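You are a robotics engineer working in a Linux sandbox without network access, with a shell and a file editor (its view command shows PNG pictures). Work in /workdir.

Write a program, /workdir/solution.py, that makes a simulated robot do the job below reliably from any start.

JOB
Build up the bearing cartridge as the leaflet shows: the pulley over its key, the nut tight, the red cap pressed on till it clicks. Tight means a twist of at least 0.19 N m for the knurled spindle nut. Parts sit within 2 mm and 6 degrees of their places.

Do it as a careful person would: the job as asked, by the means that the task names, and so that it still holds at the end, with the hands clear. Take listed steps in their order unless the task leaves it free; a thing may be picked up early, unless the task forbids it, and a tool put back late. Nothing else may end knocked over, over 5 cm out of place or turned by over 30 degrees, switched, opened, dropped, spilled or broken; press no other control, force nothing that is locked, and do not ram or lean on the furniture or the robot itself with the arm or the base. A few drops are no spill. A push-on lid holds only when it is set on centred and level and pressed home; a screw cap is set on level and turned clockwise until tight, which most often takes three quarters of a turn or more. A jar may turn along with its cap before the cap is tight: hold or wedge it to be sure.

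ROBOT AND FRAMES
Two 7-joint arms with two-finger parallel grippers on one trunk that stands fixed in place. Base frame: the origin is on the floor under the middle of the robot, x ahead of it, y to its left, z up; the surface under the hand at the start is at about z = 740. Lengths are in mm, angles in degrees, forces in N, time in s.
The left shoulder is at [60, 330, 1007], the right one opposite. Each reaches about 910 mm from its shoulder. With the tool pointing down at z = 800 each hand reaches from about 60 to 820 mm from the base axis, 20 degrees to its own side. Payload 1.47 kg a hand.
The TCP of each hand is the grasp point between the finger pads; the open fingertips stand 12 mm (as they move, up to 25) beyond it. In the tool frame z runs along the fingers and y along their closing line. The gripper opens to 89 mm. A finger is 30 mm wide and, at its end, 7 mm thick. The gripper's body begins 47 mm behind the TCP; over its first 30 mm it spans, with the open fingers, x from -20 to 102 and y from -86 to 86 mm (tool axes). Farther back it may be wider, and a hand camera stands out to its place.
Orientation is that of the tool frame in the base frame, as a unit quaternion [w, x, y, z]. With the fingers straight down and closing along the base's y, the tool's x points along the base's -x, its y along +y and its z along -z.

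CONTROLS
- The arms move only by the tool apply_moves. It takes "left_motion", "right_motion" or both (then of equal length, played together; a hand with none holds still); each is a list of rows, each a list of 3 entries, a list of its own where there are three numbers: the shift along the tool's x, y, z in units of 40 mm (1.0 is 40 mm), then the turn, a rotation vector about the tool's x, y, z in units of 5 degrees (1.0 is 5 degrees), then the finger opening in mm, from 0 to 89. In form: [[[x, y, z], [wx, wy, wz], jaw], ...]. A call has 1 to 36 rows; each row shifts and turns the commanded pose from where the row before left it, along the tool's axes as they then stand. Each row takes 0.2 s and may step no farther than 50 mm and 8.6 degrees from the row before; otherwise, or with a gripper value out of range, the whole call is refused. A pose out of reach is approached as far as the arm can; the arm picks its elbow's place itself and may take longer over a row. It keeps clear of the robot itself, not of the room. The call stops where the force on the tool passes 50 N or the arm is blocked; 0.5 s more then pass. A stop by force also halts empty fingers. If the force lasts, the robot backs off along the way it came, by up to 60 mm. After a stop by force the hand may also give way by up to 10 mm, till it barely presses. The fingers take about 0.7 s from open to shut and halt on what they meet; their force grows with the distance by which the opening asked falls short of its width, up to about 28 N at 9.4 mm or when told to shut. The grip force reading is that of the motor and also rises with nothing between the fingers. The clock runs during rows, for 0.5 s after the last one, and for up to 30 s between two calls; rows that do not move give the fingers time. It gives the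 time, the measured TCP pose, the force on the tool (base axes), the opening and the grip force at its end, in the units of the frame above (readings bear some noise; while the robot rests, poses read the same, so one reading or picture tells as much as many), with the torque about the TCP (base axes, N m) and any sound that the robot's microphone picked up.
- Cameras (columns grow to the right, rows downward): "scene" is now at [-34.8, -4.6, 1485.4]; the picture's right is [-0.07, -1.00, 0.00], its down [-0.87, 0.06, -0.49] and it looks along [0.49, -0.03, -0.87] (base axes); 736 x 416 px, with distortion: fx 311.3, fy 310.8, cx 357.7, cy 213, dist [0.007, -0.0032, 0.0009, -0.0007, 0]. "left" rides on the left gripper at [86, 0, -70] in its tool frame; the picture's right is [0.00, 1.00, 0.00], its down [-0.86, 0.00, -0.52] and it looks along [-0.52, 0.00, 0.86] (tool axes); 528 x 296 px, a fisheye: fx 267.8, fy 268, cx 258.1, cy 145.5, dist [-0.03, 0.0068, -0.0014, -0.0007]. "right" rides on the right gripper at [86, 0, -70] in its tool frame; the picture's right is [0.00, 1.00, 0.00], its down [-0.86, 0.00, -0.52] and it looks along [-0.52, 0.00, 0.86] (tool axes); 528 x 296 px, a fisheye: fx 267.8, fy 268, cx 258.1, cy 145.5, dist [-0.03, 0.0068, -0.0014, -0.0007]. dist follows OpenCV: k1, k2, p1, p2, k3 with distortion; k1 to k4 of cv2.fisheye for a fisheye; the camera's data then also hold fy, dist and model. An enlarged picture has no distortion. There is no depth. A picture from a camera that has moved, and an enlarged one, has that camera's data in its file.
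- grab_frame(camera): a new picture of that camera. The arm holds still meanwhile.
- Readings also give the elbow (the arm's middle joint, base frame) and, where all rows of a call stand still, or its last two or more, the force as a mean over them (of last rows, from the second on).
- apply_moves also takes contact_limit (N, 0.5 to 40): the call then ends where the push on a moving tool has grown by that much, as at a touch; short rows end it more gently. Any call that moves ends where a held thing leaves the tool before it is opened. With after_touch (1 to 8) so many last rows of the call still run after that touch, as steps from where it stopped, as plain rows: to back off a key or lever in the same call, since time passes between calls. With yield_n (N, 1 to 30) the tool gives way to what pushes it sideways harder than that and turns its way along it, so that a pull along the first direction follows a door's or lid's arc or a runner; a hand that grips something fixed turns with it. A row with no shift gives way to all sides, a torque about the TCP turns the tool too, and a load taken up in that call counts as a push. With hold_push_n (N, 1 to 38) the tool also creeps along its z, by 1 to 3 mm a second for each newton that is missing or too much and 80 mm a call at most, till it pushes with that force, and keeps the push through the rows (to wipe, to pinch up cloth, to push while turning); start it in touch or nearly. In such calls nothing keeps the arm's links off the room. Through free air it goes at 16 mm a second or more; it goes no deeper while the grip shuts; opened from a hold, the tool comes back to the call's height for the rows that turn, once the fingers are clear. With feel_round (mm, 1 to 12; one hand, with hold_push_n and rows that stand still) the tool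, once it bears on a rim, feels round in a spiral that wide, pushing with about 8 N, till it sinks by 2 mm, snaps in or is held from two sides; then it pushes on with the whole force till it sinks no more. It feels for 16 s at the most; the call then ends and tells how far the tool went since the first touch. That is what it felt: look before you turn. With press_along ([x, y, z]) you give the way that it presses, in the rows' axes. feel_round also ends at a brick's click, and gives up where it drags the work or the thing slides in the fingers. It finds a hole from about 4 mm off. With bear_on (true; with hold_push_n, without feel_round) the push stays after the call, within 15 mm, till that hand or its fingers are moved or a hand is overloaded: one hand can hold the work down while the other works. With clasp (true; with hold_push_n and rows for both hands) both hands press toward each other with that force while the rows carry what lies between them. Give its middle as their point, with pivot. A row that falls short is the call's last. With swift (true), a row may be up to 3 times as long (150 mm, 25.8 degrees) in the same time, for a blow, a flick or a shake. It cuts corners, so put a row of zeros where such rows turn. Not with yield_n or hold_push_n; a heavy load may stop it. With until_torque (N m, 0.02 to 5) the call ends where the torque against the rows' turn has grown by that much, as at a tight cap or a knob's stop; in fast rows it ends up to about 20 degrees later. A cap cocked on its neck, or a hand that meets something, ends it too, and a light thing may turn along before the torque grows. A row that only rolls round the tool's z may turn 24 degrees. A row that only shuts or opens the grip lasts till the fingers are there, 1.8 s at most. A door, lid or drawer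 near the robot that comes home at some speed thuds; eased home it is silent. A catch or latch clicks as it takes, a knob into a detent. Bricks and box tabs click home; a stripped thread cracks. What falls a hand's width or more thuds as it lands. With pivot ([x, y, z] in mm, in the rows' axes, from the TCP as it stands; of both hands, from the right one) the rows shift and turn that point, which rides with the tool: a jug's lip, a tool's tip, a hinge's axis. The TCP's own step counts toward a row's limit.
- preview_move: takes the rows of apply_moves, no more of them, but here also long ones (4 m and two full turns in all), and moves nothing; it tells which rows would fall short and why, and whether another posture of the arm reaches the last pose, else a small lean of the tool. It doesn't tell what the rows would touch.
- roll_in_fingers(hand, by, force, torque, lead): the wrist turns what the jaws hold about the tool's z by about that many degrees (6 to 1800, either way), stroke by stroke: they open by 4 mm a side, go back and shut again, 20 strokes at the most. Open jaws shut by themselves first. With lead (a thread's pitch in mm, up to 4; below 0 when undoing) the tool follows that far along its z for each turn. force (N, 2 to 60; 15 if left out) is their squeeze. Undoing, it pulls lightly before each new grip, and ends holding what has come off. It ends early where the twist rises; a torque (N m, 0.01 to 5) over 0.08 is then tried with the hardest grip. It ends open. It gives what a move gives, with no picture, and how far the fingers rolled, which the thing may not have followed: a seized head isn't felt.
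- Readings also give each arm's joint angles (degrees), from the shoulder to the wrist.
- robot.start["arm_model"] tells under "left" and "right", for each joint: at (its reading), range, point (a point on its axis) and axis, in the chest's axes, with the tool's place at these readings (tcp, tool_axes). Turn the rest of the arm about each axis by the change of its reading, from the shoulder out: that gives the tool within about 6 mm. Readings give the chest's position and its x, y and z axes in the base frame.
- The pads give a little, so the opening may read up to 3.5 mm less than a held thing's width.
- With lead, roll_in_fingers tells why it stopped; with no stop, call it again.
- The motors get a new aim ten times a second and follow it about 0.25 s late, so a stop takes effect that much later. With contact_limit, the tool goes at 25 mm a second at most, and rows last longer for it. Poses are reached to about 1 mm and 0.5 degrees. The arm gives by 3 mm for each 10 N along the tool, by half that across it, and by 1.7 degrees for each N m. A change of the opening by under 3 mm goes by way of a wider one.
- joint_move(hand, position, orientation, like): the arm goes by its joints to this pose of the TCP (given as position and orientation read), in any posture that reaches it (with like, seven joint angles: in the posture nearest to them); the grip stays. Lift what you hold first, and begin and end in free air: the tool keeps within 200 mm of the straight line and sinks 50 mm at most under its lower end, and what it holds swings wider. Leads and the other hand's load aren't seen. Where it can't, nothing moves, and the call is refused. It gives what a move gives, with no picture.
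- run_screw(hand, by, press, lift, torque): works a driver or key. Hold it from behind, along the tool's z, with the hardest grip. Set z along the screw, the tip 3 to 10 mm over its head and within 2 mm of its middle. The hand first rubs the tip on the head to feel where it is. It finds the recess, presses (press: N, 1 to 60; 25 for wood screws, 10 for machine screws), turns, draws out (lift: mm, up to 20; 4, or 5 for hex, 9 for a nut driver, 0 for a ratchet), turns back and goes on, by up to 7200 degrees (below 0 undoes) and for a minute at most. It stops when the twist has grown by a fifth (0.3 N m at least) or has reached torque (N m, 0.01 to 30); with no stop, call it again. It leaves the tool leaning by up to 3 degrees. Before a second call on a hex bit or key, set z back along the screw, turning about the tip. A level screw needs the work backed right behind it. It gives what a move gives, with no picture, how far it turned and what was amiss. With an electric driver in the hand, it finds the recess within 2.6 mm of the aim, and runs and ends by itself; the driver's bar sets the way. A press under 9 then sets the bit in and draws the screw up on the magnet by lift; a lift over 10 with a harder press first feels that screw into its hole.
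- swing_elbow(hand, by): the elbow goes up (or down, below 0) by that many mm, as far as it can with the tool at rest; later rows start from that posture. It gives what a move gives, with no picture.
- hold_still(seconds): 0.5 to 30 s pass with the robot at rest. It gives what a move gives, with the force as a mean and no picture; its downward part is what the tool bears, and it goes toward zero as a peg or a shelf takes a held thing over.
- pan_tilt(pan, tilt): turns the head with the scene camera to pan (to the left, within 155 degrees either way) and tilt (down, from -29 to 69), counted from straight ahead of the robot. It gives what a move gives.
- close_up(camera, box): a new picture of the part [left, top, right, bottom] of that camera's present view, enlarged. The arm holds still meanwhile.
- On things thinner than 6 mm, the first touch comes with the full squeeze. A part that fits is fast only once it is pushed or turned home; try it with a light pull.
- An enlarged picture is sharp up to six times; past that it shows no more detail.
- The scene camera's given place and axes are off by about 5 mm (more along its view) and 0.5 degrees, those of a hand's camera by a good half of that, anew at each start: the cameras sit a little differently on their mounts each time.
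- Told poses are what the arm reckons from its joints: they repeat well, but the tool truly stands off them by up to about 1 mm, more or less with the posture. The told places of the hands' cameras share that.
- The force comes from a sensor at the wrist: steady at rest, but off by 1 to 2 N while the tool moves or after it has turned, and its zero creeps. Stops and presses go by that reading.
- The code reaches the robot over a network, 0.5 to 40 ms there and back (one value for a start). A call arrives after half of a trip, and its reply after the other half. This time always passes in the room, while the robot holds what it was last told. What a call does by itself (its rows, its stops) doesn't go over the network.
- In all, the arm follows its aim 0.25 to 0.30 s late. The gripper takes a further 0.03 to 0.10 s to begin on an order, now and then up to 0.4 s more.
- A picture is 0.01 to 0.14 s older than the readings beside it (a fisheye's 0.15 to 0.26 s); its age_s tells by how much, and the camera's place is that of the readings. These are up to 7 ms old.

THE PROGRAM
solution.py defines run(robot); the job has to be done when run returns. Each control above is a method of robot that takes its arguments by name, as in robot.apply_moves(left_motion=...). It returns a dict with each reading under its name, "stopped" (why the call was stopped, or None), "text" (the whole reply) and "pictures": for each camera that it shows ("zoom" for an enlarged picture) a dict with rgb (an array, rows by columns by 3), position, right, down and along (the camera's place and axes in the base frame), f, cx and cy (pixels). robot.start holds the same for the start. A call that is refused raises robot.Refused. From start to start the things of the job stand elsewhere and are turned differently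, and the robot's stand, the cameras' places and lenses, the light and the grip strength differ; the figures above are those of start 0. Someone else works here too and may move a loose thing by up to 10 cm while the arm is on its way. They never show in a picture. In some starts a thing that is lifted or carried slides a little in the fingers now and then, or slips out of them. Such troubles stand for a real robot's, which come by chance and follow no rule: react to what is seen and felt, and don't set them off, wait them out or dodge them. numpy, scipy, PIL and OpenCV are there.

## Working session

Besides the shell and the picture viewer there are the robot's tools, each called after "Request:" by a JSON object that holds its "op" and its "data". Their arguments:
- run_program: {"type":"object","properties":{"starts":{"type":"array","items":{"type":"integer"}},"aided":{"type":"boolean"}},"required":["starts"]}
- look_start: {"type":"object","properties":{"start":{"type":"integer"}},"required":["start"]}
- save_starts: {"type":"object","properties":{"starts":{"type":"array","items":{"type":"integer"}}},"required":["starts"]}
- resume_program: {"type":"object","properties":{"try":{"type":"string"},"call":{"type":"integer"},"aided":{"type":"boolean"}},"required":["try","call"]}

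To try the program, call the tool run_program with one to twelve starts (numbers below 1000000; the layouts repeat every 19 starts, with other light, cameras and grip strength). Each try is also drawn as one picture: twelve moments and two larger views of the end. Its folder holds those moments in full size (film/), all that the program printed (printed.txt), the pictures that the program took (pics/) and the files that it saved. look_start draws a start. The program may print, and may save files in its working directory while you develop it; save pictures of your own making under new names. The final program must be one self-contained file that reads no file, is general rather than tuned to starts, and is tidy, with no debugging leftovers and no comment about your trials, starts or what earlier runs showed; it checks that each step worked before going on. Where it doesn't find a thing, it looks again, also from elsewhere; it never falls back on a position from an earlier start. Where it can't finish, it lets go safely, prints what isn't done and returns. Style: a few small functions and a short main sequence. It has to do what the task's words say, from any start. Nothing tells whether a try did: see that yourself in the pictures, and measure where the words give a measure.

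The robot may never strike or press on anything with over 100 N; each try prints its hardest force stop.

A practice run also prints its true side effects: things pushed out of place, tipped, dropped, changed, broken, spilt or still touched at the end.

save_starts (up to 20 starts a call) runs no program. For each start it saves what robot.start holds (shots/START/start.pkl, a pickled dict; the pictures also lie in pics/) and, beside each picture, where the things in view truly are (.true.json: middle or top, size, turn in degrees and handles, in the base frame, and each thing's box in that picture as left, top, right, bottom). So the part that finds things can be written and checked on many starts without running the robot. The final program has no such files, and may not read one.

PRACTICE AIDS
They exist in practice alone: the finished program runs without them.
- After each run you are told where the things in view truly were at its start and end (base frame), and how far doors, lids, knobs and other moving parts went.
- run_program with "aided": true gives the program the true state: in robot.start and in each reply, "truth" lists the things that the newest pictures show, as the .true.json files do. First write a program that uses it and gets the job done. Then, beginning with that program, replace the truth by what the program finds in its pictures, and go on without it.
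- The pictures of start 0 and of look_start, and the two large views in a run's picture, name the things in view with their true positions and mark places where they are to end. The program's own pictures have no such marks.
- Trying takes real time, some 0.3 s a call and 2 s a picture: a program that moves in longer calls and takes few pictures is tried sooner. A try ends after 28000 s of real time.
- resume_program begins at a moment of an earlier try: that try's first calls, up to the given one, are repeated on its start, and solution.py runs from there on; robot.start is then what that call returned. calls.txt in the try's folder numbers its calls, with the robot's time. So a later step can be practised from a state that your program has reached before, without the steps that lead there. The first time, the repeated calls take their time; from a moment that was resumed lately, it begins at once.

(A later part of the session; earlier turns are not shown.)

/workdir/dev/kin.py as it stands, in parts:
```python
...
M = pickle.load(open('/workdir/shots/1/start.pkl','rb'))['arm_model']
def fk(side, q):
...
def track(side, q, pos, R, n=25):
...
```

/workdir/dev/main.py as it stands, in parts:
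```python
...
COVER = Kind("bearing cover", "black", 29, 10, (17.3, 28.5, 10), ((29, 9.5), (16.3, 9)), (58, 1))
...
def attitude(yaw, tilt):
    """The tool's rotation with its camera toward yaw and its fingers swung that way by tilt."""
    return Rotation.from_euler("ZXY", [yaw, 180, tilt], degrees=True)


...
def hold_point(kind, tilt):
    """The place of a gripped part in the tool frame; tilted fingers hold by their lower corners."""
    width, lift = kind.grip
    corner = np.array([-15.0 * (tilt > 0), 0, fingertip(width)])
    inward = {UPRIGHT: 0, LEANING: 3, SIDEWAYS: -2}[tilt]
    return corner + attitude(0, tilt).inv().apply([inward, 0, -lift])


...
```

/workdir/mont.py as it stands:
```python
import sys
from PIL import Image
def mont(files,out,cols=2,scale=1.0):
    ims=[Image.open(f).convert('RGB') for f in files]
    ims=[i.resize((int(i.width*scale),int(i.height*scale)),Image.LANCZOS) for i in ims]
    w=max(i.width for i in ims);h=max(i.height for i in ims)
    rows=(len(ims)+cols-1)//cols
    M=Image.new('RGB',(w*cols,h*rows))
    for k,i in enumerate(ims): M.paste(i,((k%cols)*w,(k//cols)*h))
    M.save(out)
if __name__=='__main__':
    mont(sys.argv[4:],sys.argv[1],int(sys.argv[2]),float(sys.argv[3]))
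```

```bash
cd /workdir/runs/010_start16 && grep -n 'measure_hold\|seat_error\|STOP\|heard\|look_from' log.txt | grep -v '==' | cut -c1-260; grep -A4 '== measure_hold' log.txt | grep locate | cut -c1-200; tail -12 log.txt | cut -c1-250
```

```text
127:   > measure_hold (right bearing cover) -> 62.06
134:  #66 apply_move right_m=33 contact=8 t=109 p[483.2 -26.2 786.1] F[-0.5 -0.1  0.4] w58.0 g28.7 q[-66 -58 118 127 -36  24 126] STOP stopped in row 33 (right hand): the force on the tool changed by as much as was asked; the commanded pose now lies on the row
145:   > seat_error ( bearing cover 16) -> 0.99
182:   > measure_hold (left ball bearing) -> 60.85
186:  #98 apply_move left_mo=36 contact=8 t=153 p[478.4 -33.  867.3] F[ 0.4  0.2 -0.9] w46.8 g27.5 q[-71 -35 123 124 -66  35 132] STOP stopped in row 36 (left hand): the force on the tool changed by as much as was asked; the commanded pose now lies on the row'
190:  #102 apply_move left_mo=33 contact=8 t=157 p[478.8 -33.4 867.6] F[-3.3  0.2  0.2] w46.8 g27.9 q[-71 -35 123 124 -66  35 132] STOP stopped in row 4 (left hand): the force on the tool changed by as much as was asked; the commanded pose now lies on the row'
200:   > seat_error ( ball bearing 26) -> -0.39
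238:   > measure_hold (left ball bearing) -> 61.95
250:   > seat_error ( ball bearing 38) -> -0.24
286:   > measure_hold (left narrow spacer) -> 62.21
301:   > seat_error ( narrow spacer 50) -> -0.46
337:   > measure_hold (right wide spacer) -> 62.30
349:   > seat_error ( wide spacer 50) -> 0.18
382:   > measure_hold (left ball bearing) -> 61.46
395:   > seat_error ( ball bearing 80) -> -0.28
434:   > measure_hold (right spindle housing) -> 62.65
440:  #250 apply_move right_m=29 contact=8 t=391 p[492.5 -40.3 845.2] F[-0.5 -0.5 -1.6] w58.0 g28.2 q[ 126  -61 -107  130   16   23 -105] STOP stopped in row 27 (right hand): the force on the tool changed by as much as was asked; the commanded pose now lies on
445:  #255 apply_move right_m=6 contact=8 t=395 p[492.7 -40.6 845.4] F[-0.9 -0.1 -1.7] w58.0 g27.4 STOP stopped in row 4 (right hand): the force on the tool changed by as much as was asked; the commanded pose now lies on the row's line, as far along as the too
447:  #257 apply_move right_m=6 contact=8 t=398 p[492.5 -40.4 845.2] F[-1.4 -0.1 -1.1] w58.0 g28.3 STOP stopped in row 5 (right hand): the force on the tool changed by as much as was asked; the commanded pose now lies on the row's line, as far along as the too
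459:   > seat_error ( spindle housing 26) -> -0.43
494:   > measure_hold (right brass ring) -> 61.31
506:   > seat_error ( brass ring 92) -> -0.20
518:  #295 apply_move left_mo=19 t=455 p[ 468.4  115.1 1005.4] F[ 1.5  0.4 -0.2] w72.0 g0.1 q[ 60 -29 -34 150  50  15 -80] STOP stopped in row 16 (left hand): the arm was blocked; the commanded pose is now the measured one
534:  #302 apply_move left_mo=19 t=465 p[ 468.   115.4 1004.3] F[ 1.5  0.1 -0.2] w72.0 g0.1 q[ 60 -28 -34 150  51  16 -80] STOP stopped in row 16 (left hand): the arm was blocked; the commanded pose is now the measured one
550:  #309 apply_move left_mo=19 t=476 p[ 468.3  117.  1005.7] F[ 1.5 -0.2 -0.2] w72.0 g0.0 q[ 55 -27 -30 150  53  17 -81] STOP stopped in row 16 (left hand): the arm was blocked; the commanded pose is now the measured one
   > locate (pic bearing cover [490.8 -30.  933. ] (4 4 4)) -> ([491.3 -30.1 932.1] 0.94 0.67)
   > locate (pic ball bearing [489.7 -30.3 931.1] (4 4 4)) -> ([490.5 -30.  930.3] 2.15 0.57)
   > locate (pic ball bearing [489.4 -30.4 931.4] (4 4 4)) -> ([489.9 -30.6 930.3] 1.05 0.57)
   > locate (pic narrow spacer [490.1 -30.6 932.2] (4 4 4)) -> ([490.1 -30.8 929.7] 0.79 0.57)
   > locate (pic wide spacer [491.  -29.6 932.7] (4 4 4)) -> ([492.  -30.2 931.6] 0.70 0.56)
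   > locate (pic ball bearing [489.9 -30.2 931.7] (4 4 4)) -> ([490.3 -30.3 930.9] 1.54 0.57)
   > locate (pic spindle housing [492.7 -31.  931.9] (4 4 4)) -> ([491.8 -29.9 930.9] 0.35 0.62)
   > locate (pic brass ring [490.9 -29.5 931.3] (4 4 4)) -> ([490.5 -29.3 930.5] 1.69 0.64)
   finds thrust_washer:0.89@474,-194 end_cap:0.85@295,219 bearing_cover:0.80@556,62 spindle_nut:0.76@322,-270 spindle_nut:0.50@457,-302 spindle_nut:0.30@546,68 toothed_pulley:0.35@413,-666 toothed_pulley:0.76@555,344 encoder_disc:0.42@322,-273 encode
   > choose_parts (((0.89 thrust washer [ 474. -194.  740.]) (0.85 end cap [295. 219. 740.]) (0.80 bearing cover [556.  62. 740.]) (0.76 spindle nut [ 322. -270.  740.]) (0.50 spindle nut [ 457. -302.  740.]) (0.76 toothed pulley [555. 344. 740.]) (0
   > choose_parts (((0.89 thrust washer [ 474. -194.  740.]) (0.85 end cap [295. 219. 740.]) (0.80 bearing cover [556.  62. 740.]) (0.76 spindle nut [ 322. -270.  740.]) (0.50 spindle nut [ 457. -302.  740.]) (0.76 toothed pulley [555. 344. 740.]) (0
   > choose_parts (((0.89 thrust washer [ 474. -194.  740.]) (0.85 end cap [295. 219. 740.]) (0.80 bearing cover [556.  62. 740.]) (0.76 spindle nut [ 322. -270.  740.]) (0.50 spindle nut [ 457. -302.  740.]) (0.30 spindle nut [546.  68. 740.]) (0.35
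== mount ( bearing cover 93) () real 685
== inspect (left bearing cover [556.  62. 740.] -70.38 63) () real 685
  #309 apply_move left_mo=19 t=476 p[ 468.3  117.  1005.7] F[ 1.5 -0.2 -0.2] w72.0 g0.0 q[ 55 -27 -30 150  53  17 -81] STOP stopped in row 16 (left hand): the arm was blocked; the commanded pose is now the measured one
!! inspect TROUBLE the left arm stopped: stopped in row 16 (left hand): the arm was blocked; the commanded pose is now the measured one
!! mount TROUBLE the left arm stopped: stopped in row 16 (left hand): the arm was blocked; the commanded pose is now the measured one
  #310 joint_move  t=479 p[ 400.   330.4 1220.5] F[2.2 1.5 1.5] w72.0 g0.0 q[  0 -19   0  93   0 106   0]
  #311 joint_move  t=480 p[ 400.  -330.  1219.5] F[ 0.6  0.7 -0.4] w43.5 g0.1 q[  0 -19   0  94   0 105   0]
END real 694.9760494232178
```

```bash
cd /workdir/dev && python3 -c "
from kin import *
np.set_printoptions(precision=2,suppress=True,linewidth=200)
for k in ('range','at'): print(k,M['left'][k],M['right'][k])
p,R,J,P=fk('left',[0]*7); print(p,R,P,J[3:].T)
print(fk('left',[60,-29,-34,150,50,15,-80])[3]); print(fk('left',[-71,-35,123,124,-66,35,132])[3]); print(fk('right',[126,-61,-107,130,16,23,-105])[3])
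"; cd ../runs/010_start16; sed -n '128,146p;183,196p;435,452p' log.txt | cut -c1-150; head -c 600 calls.txt
```

```text
range [[-175.0, 175.0], [-116.0, 118.0], [-175.0, 175.0], [-3.0, 181.0], [-175.0, 175.0], [-95.0, 178.0], [-175.0, 175.0]] [[-175.0, 175.0], [-116.0, 118.0], [-175.0, 175.0], [-3.0, 181.0], [-175.0, 175.0], [-95.0, 178.0], [-175.0, 175.0]]
at [38.54, -17.88, -14.4, 117.0, -4.46, 80.36, -154.43] [82.1, -29.23, -47.89, 118.75, -21.5, 82.36, -138.93]
[ -40.86  330.03 1889.4 ] [[-1. -0.  0.]
 [ 0. -1.  0.]
 [ 0.  0.  1.]] [[  60.    330.   1007.  ]
 [  60.    330.   1007.  ]
 [  59.93  330.02 1299.97]
 [ 112.49  329.96 1300.04]
 [  35.07  330.01 1642.56]
 [  35.07  330.01 1642.56]
 [ -40.91  329.98 1739.6 ]] [[ 0.  0. -1.]
 [ 0.  1.  0.]
 [ 0.  0. -1.]
 [ 0.  1. -0.]
 [-0. -0. -1.]
 [-0.  1. -0.]
 [-0. -0. -1.]]
[[  60.    330.   1007.  ]
 [  60.    330.   1007.  ]
 [ -11.04  453.07 1263.2 ]
 [  33.43  434.75 1284.4 ]
 [ 297.77  243.45 1154.64]
 [ 297.77  243.45 1154.64]
 [ 406.12  210.59 1105.92]]
[[  60.    330.   1007.  ]
 [  60.    330.   1007.  ]
 [   5.25  171.06 1246.95]
 [  39.24  134.48 1230.55]
 [ 275.    -23.86 1024.  ]
 [ 275.    -23.86 1024.  ]
 [ 350.02  -62.5   934.17]]
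[[  60.   -330.   1007.  ]
 [  60.   -330.   1007.  ]
 [ 210.59 -537.34 1149.06]
 [ 255.58 -513.93 1135.63]
 [ 440.42 -260.42  977.82]
 [ 440.42 -260.42  977.82]
 [ 508.68 -178.2   916.39]]
== slide_on (right 16) () real 114
  #61 apply_move right_m=1 t=92 p[481.1 -26.3 944.2] F[ 0.2  0.2 -1.3] w58.0 g28.1
  #62 apply_move right_m=1 t=93 p[481.  -25.1 945.2] F[ 0.1 -0.1 -1.4] w58.0 g27.5
  #63 apply_move right_m=1 t=93 p[481.2 -26.5 944.8] F[ 0.2  0.  -1.1] w58.0 g27.8
  #64 apply_move right_m=1 t=94 p[481.5 -25.4 945.5] F[ 0.1 -0.4 -1.1] w58.0 g27.7
  #65 apply_move right_m=36 contact=8 t=102 p[482.9 -26.  859.2] F[ 0.  -0.1 -1.1] w58.0 g27.6 q[-61 -48 110 129 -39  29 120]
  #66 apply_move right_m=33 contact=8 t=109 p[483.2 -26.2 786.1] F[-0.5 -0.1  0.4] w58.0 g28.7 q[-66 -58 118 127 -36  24 126] STOP stopped in row 33 (
  #67 apply_move right_m=1 t=110 p[483.1 -26.3 788.7] F[-0.1  0.  -1.4] w58.0 g27.8
  #68 apply_move right_m=1 t=111 p[482.4 -25.7 789.4] F[ 0.6 -0.6 -1.9] w58.0 g27.5
  #69 apply_move right_m=4 contact=8 t=112 p[481.9 -25.6 780.3] F[ 0.2 -0.5  1.1] w58.0 g28.1
  #70 apply_move right_m=1 t=113 p[481.8 -25.5 780.3] F[0.1 0.  0.1] w70.4 g0.0
  #71 apply_move right_m=6 t=115 p[482.1 -24.7 956.6] F[-0.1 -0.2 -0.1] w70.4 g0.1
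  #72 joint_move  t=118 p[ 399.9 -330.4 1219.8] F[0.2 0.5 0.1] w70.4 g0.0 q[  0 -19   0  94   0 105   0]
  #73 close_up camera=scene t=0
      truth bearing cover [491.0, -29.0, 761.0] -102.0 0
   > locate (pic spindle [490.4 -30.2 740.3] (3 3 0)) -> ([490.2 -30.2 740.3] 0.00 0.29)
   > locate (pic bearing cover [490.2 -30.2 834.3] (0 0 83.00)) -> ([490.2 -30.2 757.3] 0.00 0.28)
   > seat_error ( bearing cover 16) -> 0.99
== survey 13 after call 73 
== slide_on (left 26) () real 182
  #96 apply_move left_mo=1 t=145 p[477.5 -32.8 945.9] F[ 0.   0.2 -0.8] w46.8 g28.2
  #97 apply_move left_mo=1 t=146 p[477.2 -33.9 945.2] F[-0.1  0.1 -0.9] w46.8 g28.0
  #98 apply_move left_mo=36 contact=8 t=153 p[478.4 -33.  867.3] F[ 0.4  0.2 -0.9] w46.8 g27.5 q[-71 -35 123 124 -66  35 132] STOP stopped in row 36 (
  #99 apply_move left_mo=1 t=154 p[478.3 -34.2 870. ] F[-1.   0.3 -1.2] w46.8 g27.6
  #100 apply_move left_mo=1 t=155 p[478.4 -33.3 871. ] F[-1.7 -0.3 -1.5] w46.8 g27.6
  #101 apply_move left_mo=1 t=156 p[478.8 -33.5 870.1] F[-2.8  0.1 -0.2] w46.8 g28.2
  #102 apply_move left_mo=33 contact=8 t=157 p[478.8 -33.4 867.6] F[-3.3  0.2  0.2] w46.8 g27.9 q[-71 -35 123 124 -66  35 132] STOP stopped in row 4 (
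  #103 apply_move left_mo=1 t=158 p[478.2 -32.7 869.9] F[-2.7 -0.1 -1.9] w46.8 g27.9
  #104 apply_move left_mo=33 contact=8 t=165 p[478.5 -32.9 792. ] F[-2.7 -2.1  0.5] w46.8 g28.0 q[-75 -48 128 121 -65  29 140]
  #105 apply_move left_mo=1 t=166 p[480.2 -32.  792.3] F[-0.3  0.   0.2] w59.2 g0.0
  #106 apply_move left_mo=6 t=168 p[480.4 -33.  957.4] F[-0.4 -0.2  0.1] w59.2 g0.1
  #107 joint_move  t=171 p[ 400.5  329.7 1220. ] F[1.3 1.5 1.8] w59.2 g0.1 q[  0 -19   0  93   0 106   0]
  #108 close_up camera=scene t=0
== slide_on (right 26) () real 514
  #246 apply_move right_m=1 t=376 p[491.7 -40.1 989.3] F[-0.6  0.1 -1.8] w58.0 g28.1
  #247 apply_move right_m=1 t=377 p[492.8 -42.6 988.7] F[-0.3 -0.1 -1.9] w58.0 g28.1
  #248 apply_move right_m=1 t=377 p[492.8 -41.3 989.6] F[ 0.  -0.2 -1.9] w58.0 g27.6
  #249 apply_move right_m=36 contact=8 t=385 p[493.1 -40.  903.9] F[ 0.  -0.1 -1.5] w58.0 g27.8 q[ 122  -56 -100  131   19   27 -101]
  #250 apply_move right_m=29 contact=8 t=391 p[492.5 -40.3 845.2] F[-0.5 -0.5 -1.6] w58.0 g28.2 q[ 126  -61 -107  130   16   23 -105] STOP stopped in 
  #251 apply_move right_m=1 t=392 p[492.3 -40.2 847.8] F[-3.5 -2.1 -2.4] w58.0 g28.5
  #252 apply_move right_m=1 t=392 p[492.4 -40.1 848.7] F[-3.8 -0.2 -2.2] w58.0 g28.3
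  #253 apply_move right_m=1 t=393 p[492.8 -40.6 848.5] F[-4.   1.7 -1.3] w58.0 g27.7
  #254 apply_move right_m=1 t=394 p[492.6 -40.5 848.6] F[-5.6  1.3 -0.7] w58.0 g28.3
  #255 apply_move right_m=6 contact=8 t=395 p[492.7 -40.6 845.4] F[-0.9 -0.1 -1.7] w58.0 g27.4 STOP stopped in row 4 (right hand): the force on the to
  #256 apply_move right_m=1 t=396 p[492.8 -40.5 847.9] F[-2.3 -0.9 -2.3] w58.0 g27.5
  #257 apply_move right_m=6 contact=8 t=398 p[492.5 -40.4 845.2] F[-1.4 -0.1 -1.1] w58.0 g28.3 STOP stopped in row 5 (right hand): the force on the to
  #258 apply_move right_m=1 t=398 p[492.4 -40.6 848.1] F[-2.9 -1.2 -2.8] w58.0 g28.1
  #259 apply_move right_m=6 contact=8 t=400 p[492.5 -40.7 834.7] F[-0.8 -0.3 -0.4] w58.0 g27.5
  #260 apply_move right_m=1 t=401 p[492.5 -40.7 834.8] F[-0.2 -0.1  0. ] w70.0 g0.1
  #261 apply_move right_m=6 t=403 p[ 492.7  -41.5 1001. ] F[-0.2  0.1  0.1] w70.0 g0.0
  #262 joint_move  t=406 p[ 399.8 -330.1 1220.4] F[0.4 0.7 0.1] w70.0 g0.1 q[  0 -19   0  94   0 105   0]
1 3.6 s joint_move
2 7.2 s joint_move
3 8.3 s pan_tilt
4 9.3 s hold_still
5 9.4 s grab_frame
6 9.4 s close_up
7 9.5 s close_up
8 9.5 s close_up
9 9.6 s close_up
10 17.0 s apply_moves
11 17.8 s apply_moves
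12 17.8 s close_up
13 22.1 s apply_moves
14 22.9 s apply_moves
15 22.9 s close_up
16 27.0 s apply_moves
17 27.8 s apply_moves
18 27.8 s close_up
19 31.9 s apply_moves
20 32.6 s apply_moves
21 32.7 s close_up
22 36.9 s apply_moves
23 37.7 s apply_moves
24 37.7 s close_up
25 40.9 s joint_move
26 44.4 s apply_moves
27 45.2 s apply_moves
28 45.2 s close_up
29 49.5 s apply_moves
30 50.3 s apply_mo
```

```bash
cd /workdir/dev && cat > t10.py <<'EOF'
from kin import *
from main import *
np.set_printoptions(precision=0,suppress=True,linewidth=200)
q=[0,-19,0,93,0,106,0]; pt=hold_point(COVER,63)
s0=np.array([*(np.array([400,330,1220])+attitude(0,0).apply(pt)),0,0]); s1=np.array([489.9,62,932,-70.4,63])
for i in range(1,20):
    p=s0+(s1-s0)*(1-np.cos(np.pi*i/19))/2; R=attitude(*p[3:]); t=p[:3]-R.apply(pt)
    q,e=track('left',q,t,R.as_matrix(),4); print(i,t,q,fk('left',q)[3][3])
EOF
python3 t10.py; cd ..; python3 mont.py /tmp/m.png 2 0.9 $(ls runs/010_start16/film/* | tail -4)
```

```text
1 [ 401.  328. 1218.] [  0. -19.   0.  94.   0. 105.  -0.] [  12.  330. 1301.]
2 [ 402.  322. 1213.] [  1. -21.   0.  97.   0. 102.  -1.] [   5.  330. 1300.]
3 [ 405.  313. 1205.] [  1. -23.   1. 100.   1.  99.  -2.] [  -5.  331. 1298.]
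4 [ 409.  300. 1194.] [  2. -25.   2. 105.   1.  93.  -3.] [ -18.  332. 1294.]
5 [ 413.  284. 1179.] [  4. -28.   2. 111.   2.  87.  -6.] [ -33.  334. 1290.]
6 [ 418.  266. 1163.] [  5. -31.   2. 118.   3.  79.  -9.] [ -47.  338. 1285.]
7 [ 424.  246. 1144.] [  8. -34.   2. 125.   5.  71. -12.] [ -60.  344. 1279.]
8 [ 430.  226. 1124.] [ 10. -36.   2. 131.   8.  62. -17.] [ -69.  352. 1274.]
9 [ 436.  204. 1103.] [ 14. -37.   0. 138.  11.  52. -23.] [ -72.  362. 1272.]
10 [ 443.  183. 1081.] [ 19. -37.  -2. 144.  16.  42. -30.] [ -67.  375. 1272.]
11 [ 450.  163. 1059.] [ 25. -35.  -7. 148.  22.  33. -40.] [ -52.  390. 1276.]
12 [ 457.  144. 1038.] [ 35. -33. -14. 151.  31.  24. -53.] [ -26.  407. 1282.]
13 [ 463.  126. 1018.] [ 49. -30. -25. 152.  42.  17. -68.] [   8.  424. 1285.]
14 [ 470.  110. 1001.] [ 65. -29. -39. 150.  54.  13. -86.] [  46.  440. 1283.]
15 [475.  97. 985.] [  80.  -30.  -53.  148.   64.   12. -102.] [  81.  454. 1277.]
16 [480.  86. 973.] [  91.  -32.  -64.  146.   71.   12. -113.] [ 110.  464. 1268.]
17 [484.  78. 964.] [  98.  -34.  -71.  144.   74.   12. -120.] [ 130.  472. 1259.]
18 [486.  73. 958.] [ 102.  -36.  -75.  143.   75.   13. -124.] [ 142.  476. 1253.]
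19 [487.  72. 956.] [ 103.  -36.  -76.  143.   75.   13. -125.] [ 146.  477. 1251.]
```

View /workdir/runs/010_start16/film.png

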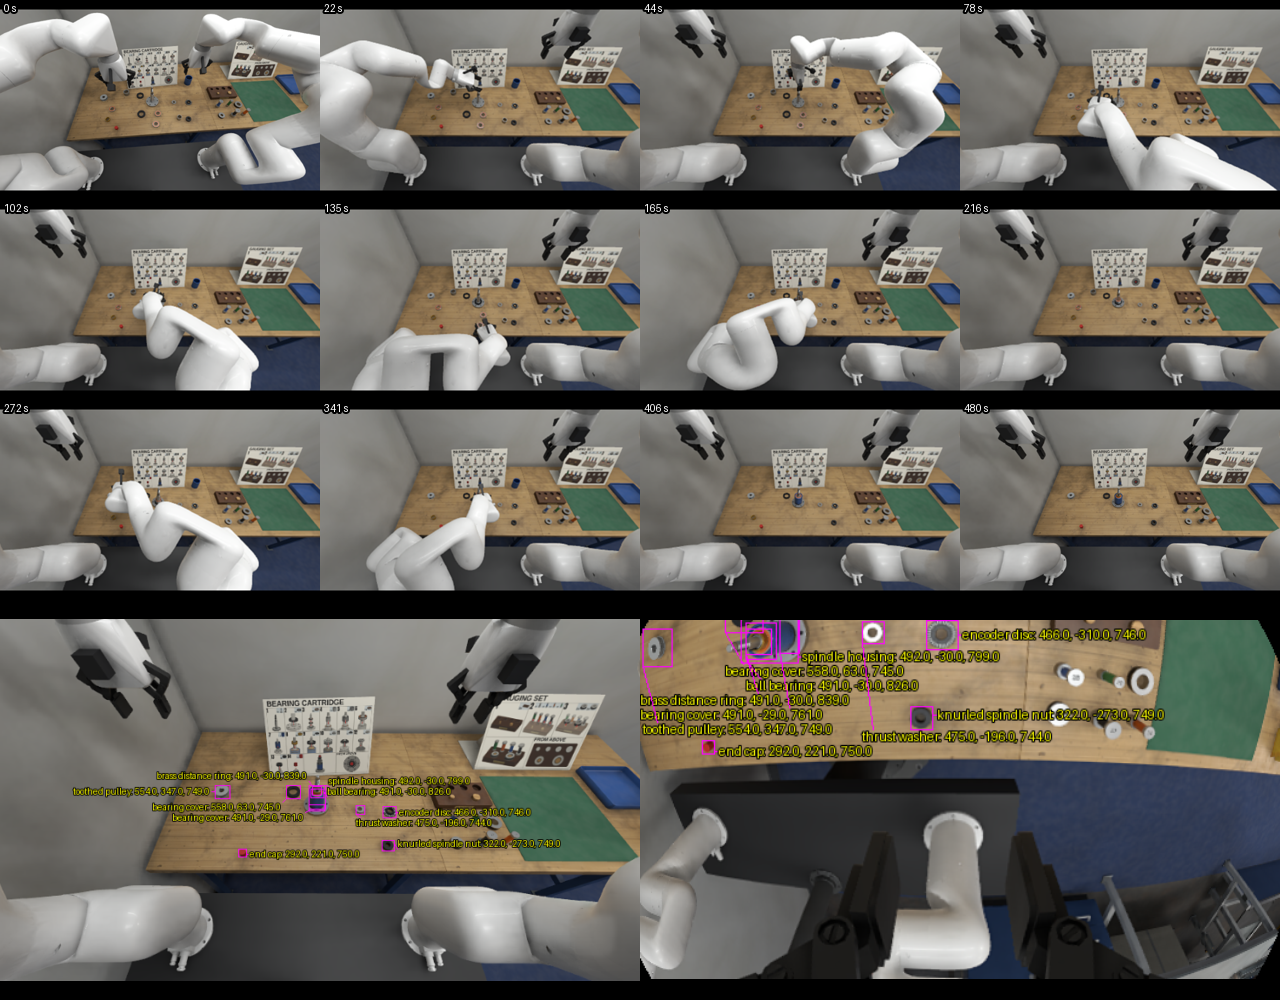

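```bash
cd /workdir/dev && cat > fk.py <<'EOF'
"""batched kinematics"""
import numpy as np
AX=np.array([[0,0,-1],[0,1,0],[0,0,-1],[0,1,0],[0,0,-1],[0,1,0],[0,0,-1.]])
PT=np.array([[0,0,0],[0,0,0],[0,0,293],[52.5,0,293],[-25,0,635.5],[-25,0,635.5],[-101,0,732.6]])
TCP=np.array([-101,0,882.4]); TR=np.diag([-1,-1,1.])
from scipy.spatial.transform import Rotation as Rot
def fk(q):
    n=len(q); R=np.tile(np.eye(3),(n,1,1)); t=np.zeros((n,3)); A=[];P=[]
    for i in range(7):
        A.append(R@AX[i]); P.append(R@PT[i]+t)
        Ri=Rot.from_rotvec(np.outer(np.radians(q[:,i]),AX[i])).as_matrix()
        t=t+np.einsum('nij,nj->ni',R,PT[i]-Ri@PT[i]); R=R@Ri
    tcp=R@TCP+t; A=np.stack(A,1); P=np.stack(P,1)
    J=np.concatenate([np.cross(A,tcp[:,None]-P)/300,A],2).transpose(0,2,1)
    return tcp,R@TR,J,P,A
def att(y,t): return Rot.from_euler('ZXY',np.stack([y,np.full_like(y,180),t],1),degrees=True).as_matrix()
def step(q,pos,R):
    for it in range(3):
        p,Rc,J,P,A=fk(q)
        e=np.concatenate([(pos-p)/300,Rot.from_matrix(R@Rc.transpose(0,2,1)).as_rotvec()],1)
        q=q+np.degrees(np.einsum('nji,nj->ni',J,np.linalg.solve(J@J.transpose(0,2,1)+1e-4*np.eye(6),e[...,None])[...,0]))
    return q,np.linalg.norm(fk(q)[0]-pos,axis=1)
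def follow(way,q=None,n=16):
    """way: (N, legs, 5) of held point rel. to the shoulder; returns stats"""
    N=len(way); q=np.tile([0,-19,0,93.5,0,105.5,0.],(N,1)) if q is None else q; Q=[];E=[];Ps=[];As=[]
    for a,b in zip(way.transpose(1,0,2),way.transpose(1,0,2)[1:]):
        for s in np.arange(1,n+1)/n:
            p=a+(b-a)*s; R=att(p[:,3],p[:,4]); q,e=step(q,p[:,:3]-R@np.array([-15,0,22.]),R)
            f=fk(q); Q.append(q);E.append(e);Ps.append(f[3]);As.append(f[4])
    return np.stack(Q,1),np.stack(E,1),np.stack(Ps,1),np.stack(As,1)
EOF
cat > t11.py <<'EOF'
from fk import *
np.set_printoptions(precision=0,suppress=True,linewidth=220)
# arm frame: bearing 0; park is at bearing +40 (left arm reaching to the middle)
for name in ('direct','turn first'):
  print(name)
  ds=np.array([-115,-100,-85,-70,-55,-42,42,55,70,85,100,115.]); print('   d',ds)
  for r in (300,360,420,500,600,700,800):
    W=[]
    for d in ds:
        b=-40; x,y=r*np.cos(np.radians(b)),r*np.sin(np.radians(b))
        w=[[325,0,191,0,0]]
        if name!='direct': w+=[[460*np.cos(np.radians(b)),460*np.sin(np.radians(b)),0,b+np.sign(d)*100,0]]
        W.append(w+[[x,y,-75,b+d,63],[x,y,-267,b+d,63]])
    Q,E,P,A=follow(np.array(W))
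    print(r,'err',E.max(1),'elbY',P[:,:,2:4,1].max((1,2)),'q6',np.abs(Q[:,:,5]).min(1),'q4',Q[:,:,3].max(1),'q7',np.abs(Q[:,:,6]).max(1))
EOF
python3 t11.py | sed 's/\.//g; s/  */ /g'
```

```text
direct
 d [-115 -100 -85 -70 -55 -42 42 55 70 85 100 115]
300 err [0 0 0 0 0 0 0 0 0 0 0 0] elbY [137 153 175 211 250 276 154 92 35 0 -0 -1] q6 [73 62 50 36 19 2 3 22 40 53 66 70] q4 [144 149 155 162 172 182 182 171 163 156 150 145] q7 [188 141 139 137 134 135 100 95 98 103 108 114]
360 err [0 0 2 0 0 0 0 0 0 0 0 0] elbY [112 124 141 172 232 274 56 27 4 0 -0 -0] q6 [70 65 52 38 16 0 1 14 33 49 63 68] q4 [141 145 151 157 165 173 174 165 157 150 145 140] q7 [176 175 140 143 140 133 97 98 102 107 113 119]
420 err [0 0 0 0 0 0 0 0 0 0 0 0] elbY [ 92 101 114 133 182 262 24 11 3 1 0 -0] q6 [68 62 56 47 22 0 0 10 31 48 60 66] q4 [137 141 146 151 158 164 165 158 150 144 139 135] q7 [168 166 165 163 151 137 94 100 106 111 116 122]
500 err [0 0 0 0 0 0 0 0 0 0 0 0] elbY [ 70 76 83 93 108 133 14 8 4 1 0 -0] q6 [65 59 53 44 33 19 0 10 32 51 59 65] q4 [132 135 139 143 148 153 153 147 141 136 132 129] q7 [155 155 155 155 154 171 95 105 112 116 120 124]
600 err [451 0 0 0 0 0 0 0 0 8 0 426] elbY [57 51 53 56 59 61 11 7 4 2 24 22] q6 [63 58 51 43 34 23 0 19 42 54 61 66] q4 [125 128 131 134 138 140 139 135 131 127 124 122] q7 [148 136 140 143 146 148 113 122 120 117 139 162]
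700 err [1229 1053 17 0 0 0 0 0 0 8 1264 1190] elbY [295 175 34 33 33 31 9 7 5 3 98 249] q6 [61 56 50 43 34 25 34 43 51 58 64 30] q4 [ 119 1406 123 125 128 130 126 124 121 119 117 877] q7 [6603 5344 118 127 133 140 131 131 128 117 791 3726]
800 err [1358 1386 1431 1027 0 0 0 0 1011 1431 1083 1230] elbY [278 250 245 288 20 19 8 6 259 233 244 271] q6 [ 2 56 50 43 34 24 42 49 17 62 66 26] q4 [1402 1336 3204 544 119 120 116 115 113 5077 2258 656] q7 [4821 2924 2627 106 109 118 119 112 273 3930 4077 9937]
turn first
 d [-115 -100 -85 -70 -55 -42 42 55 70 85 100 115]
300 err [0 0 0 0 0 0 0 0 0 0 0 0] elbY [ 29 29 29 35 54 72 177 124 65 19 8 5] q6 [73 73 73 73 64 51 2 21 39 52 73 73] q4 [125 134 144 155 167 177 182 171 158 146 132 123] q7 [168 168 169 172 175 177 139 141 144 145 180 181]
360 err [0 0 0 0 0 0 0 0 1 0 0 0] elbY [29 29 29 29 39 66 69 51 20 7 4 3] q6 [73 73 73 71 65 52 1 22 42 73 73 73] q4 [115 123 135 146 158 167 171 161 148 134 122 115] q7 [162 162 164 166 169 172 145 152 149 171 173 175]
420 err [0 0 0 0 0 0 0 0 0 0 0 0] elbY [29 29 29 29 29 43 19 15 5 2 2 1] q6 [73 73 73 70 64 52 20 50 71 73 73 73] q4 [112 112 124 136 148 156 158 149 136 123 113 112] q7 [156 156 158 160 164 168 179 161 163 164 166 168]
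500 err [0 0 0 0 0 0 0 0 0 0 0 0] elbY [29 29 29 29 29 29 6 1 1 1 1 1] q6 [73 73 73 67 60 50 45 64 73 73 73 73] q4 [112 112 112 122 134 142 142 133 121 112 112 112] q7 [146 147 149 152 157 162 154 155 155 155 156 156]
600 err [1022 0 0 0 0 0 0 0 0 0 0 457] elbY [123 29 29 29 29 29 1 1 1 1 1 1] q6 [73 73 73 64 54 46 54 70 73 73 73 51] q4 [112 112 112 112 114 122 122 114 112 112 112 156] q7 [2020 132 136 140 146 153 146 145 143 142 138 135]
700 err [1149 1368 57 0 0 0 0 0 0 36 1358 1229] elbY [291 188 29 29 29 29 1 1 1 1 275 291] q6 [46 72 73 64 48 37 56 69 73 73 73 73] q4 [6466 988 112 112 112 112 112 112 112 112 2752 112] q7 [2541 3145 112 124 132 141 136 133 129 119 5506 5549]
800 err [1434 1560 1489 1274 0 0 0 0 1637 1251 1474 1203] elbY [285 245 261 171 29 29 1 1 146 293 291 297] q6 [29 4 68 2 51 32 52 64 31 73 18 30] q4 [6655 112 112 421 112 112 112 112 2045 2114 7439 4018] q7 [ 7179 6491 4618 165 109 118 119 112 5263 5727 6567 10439]
```

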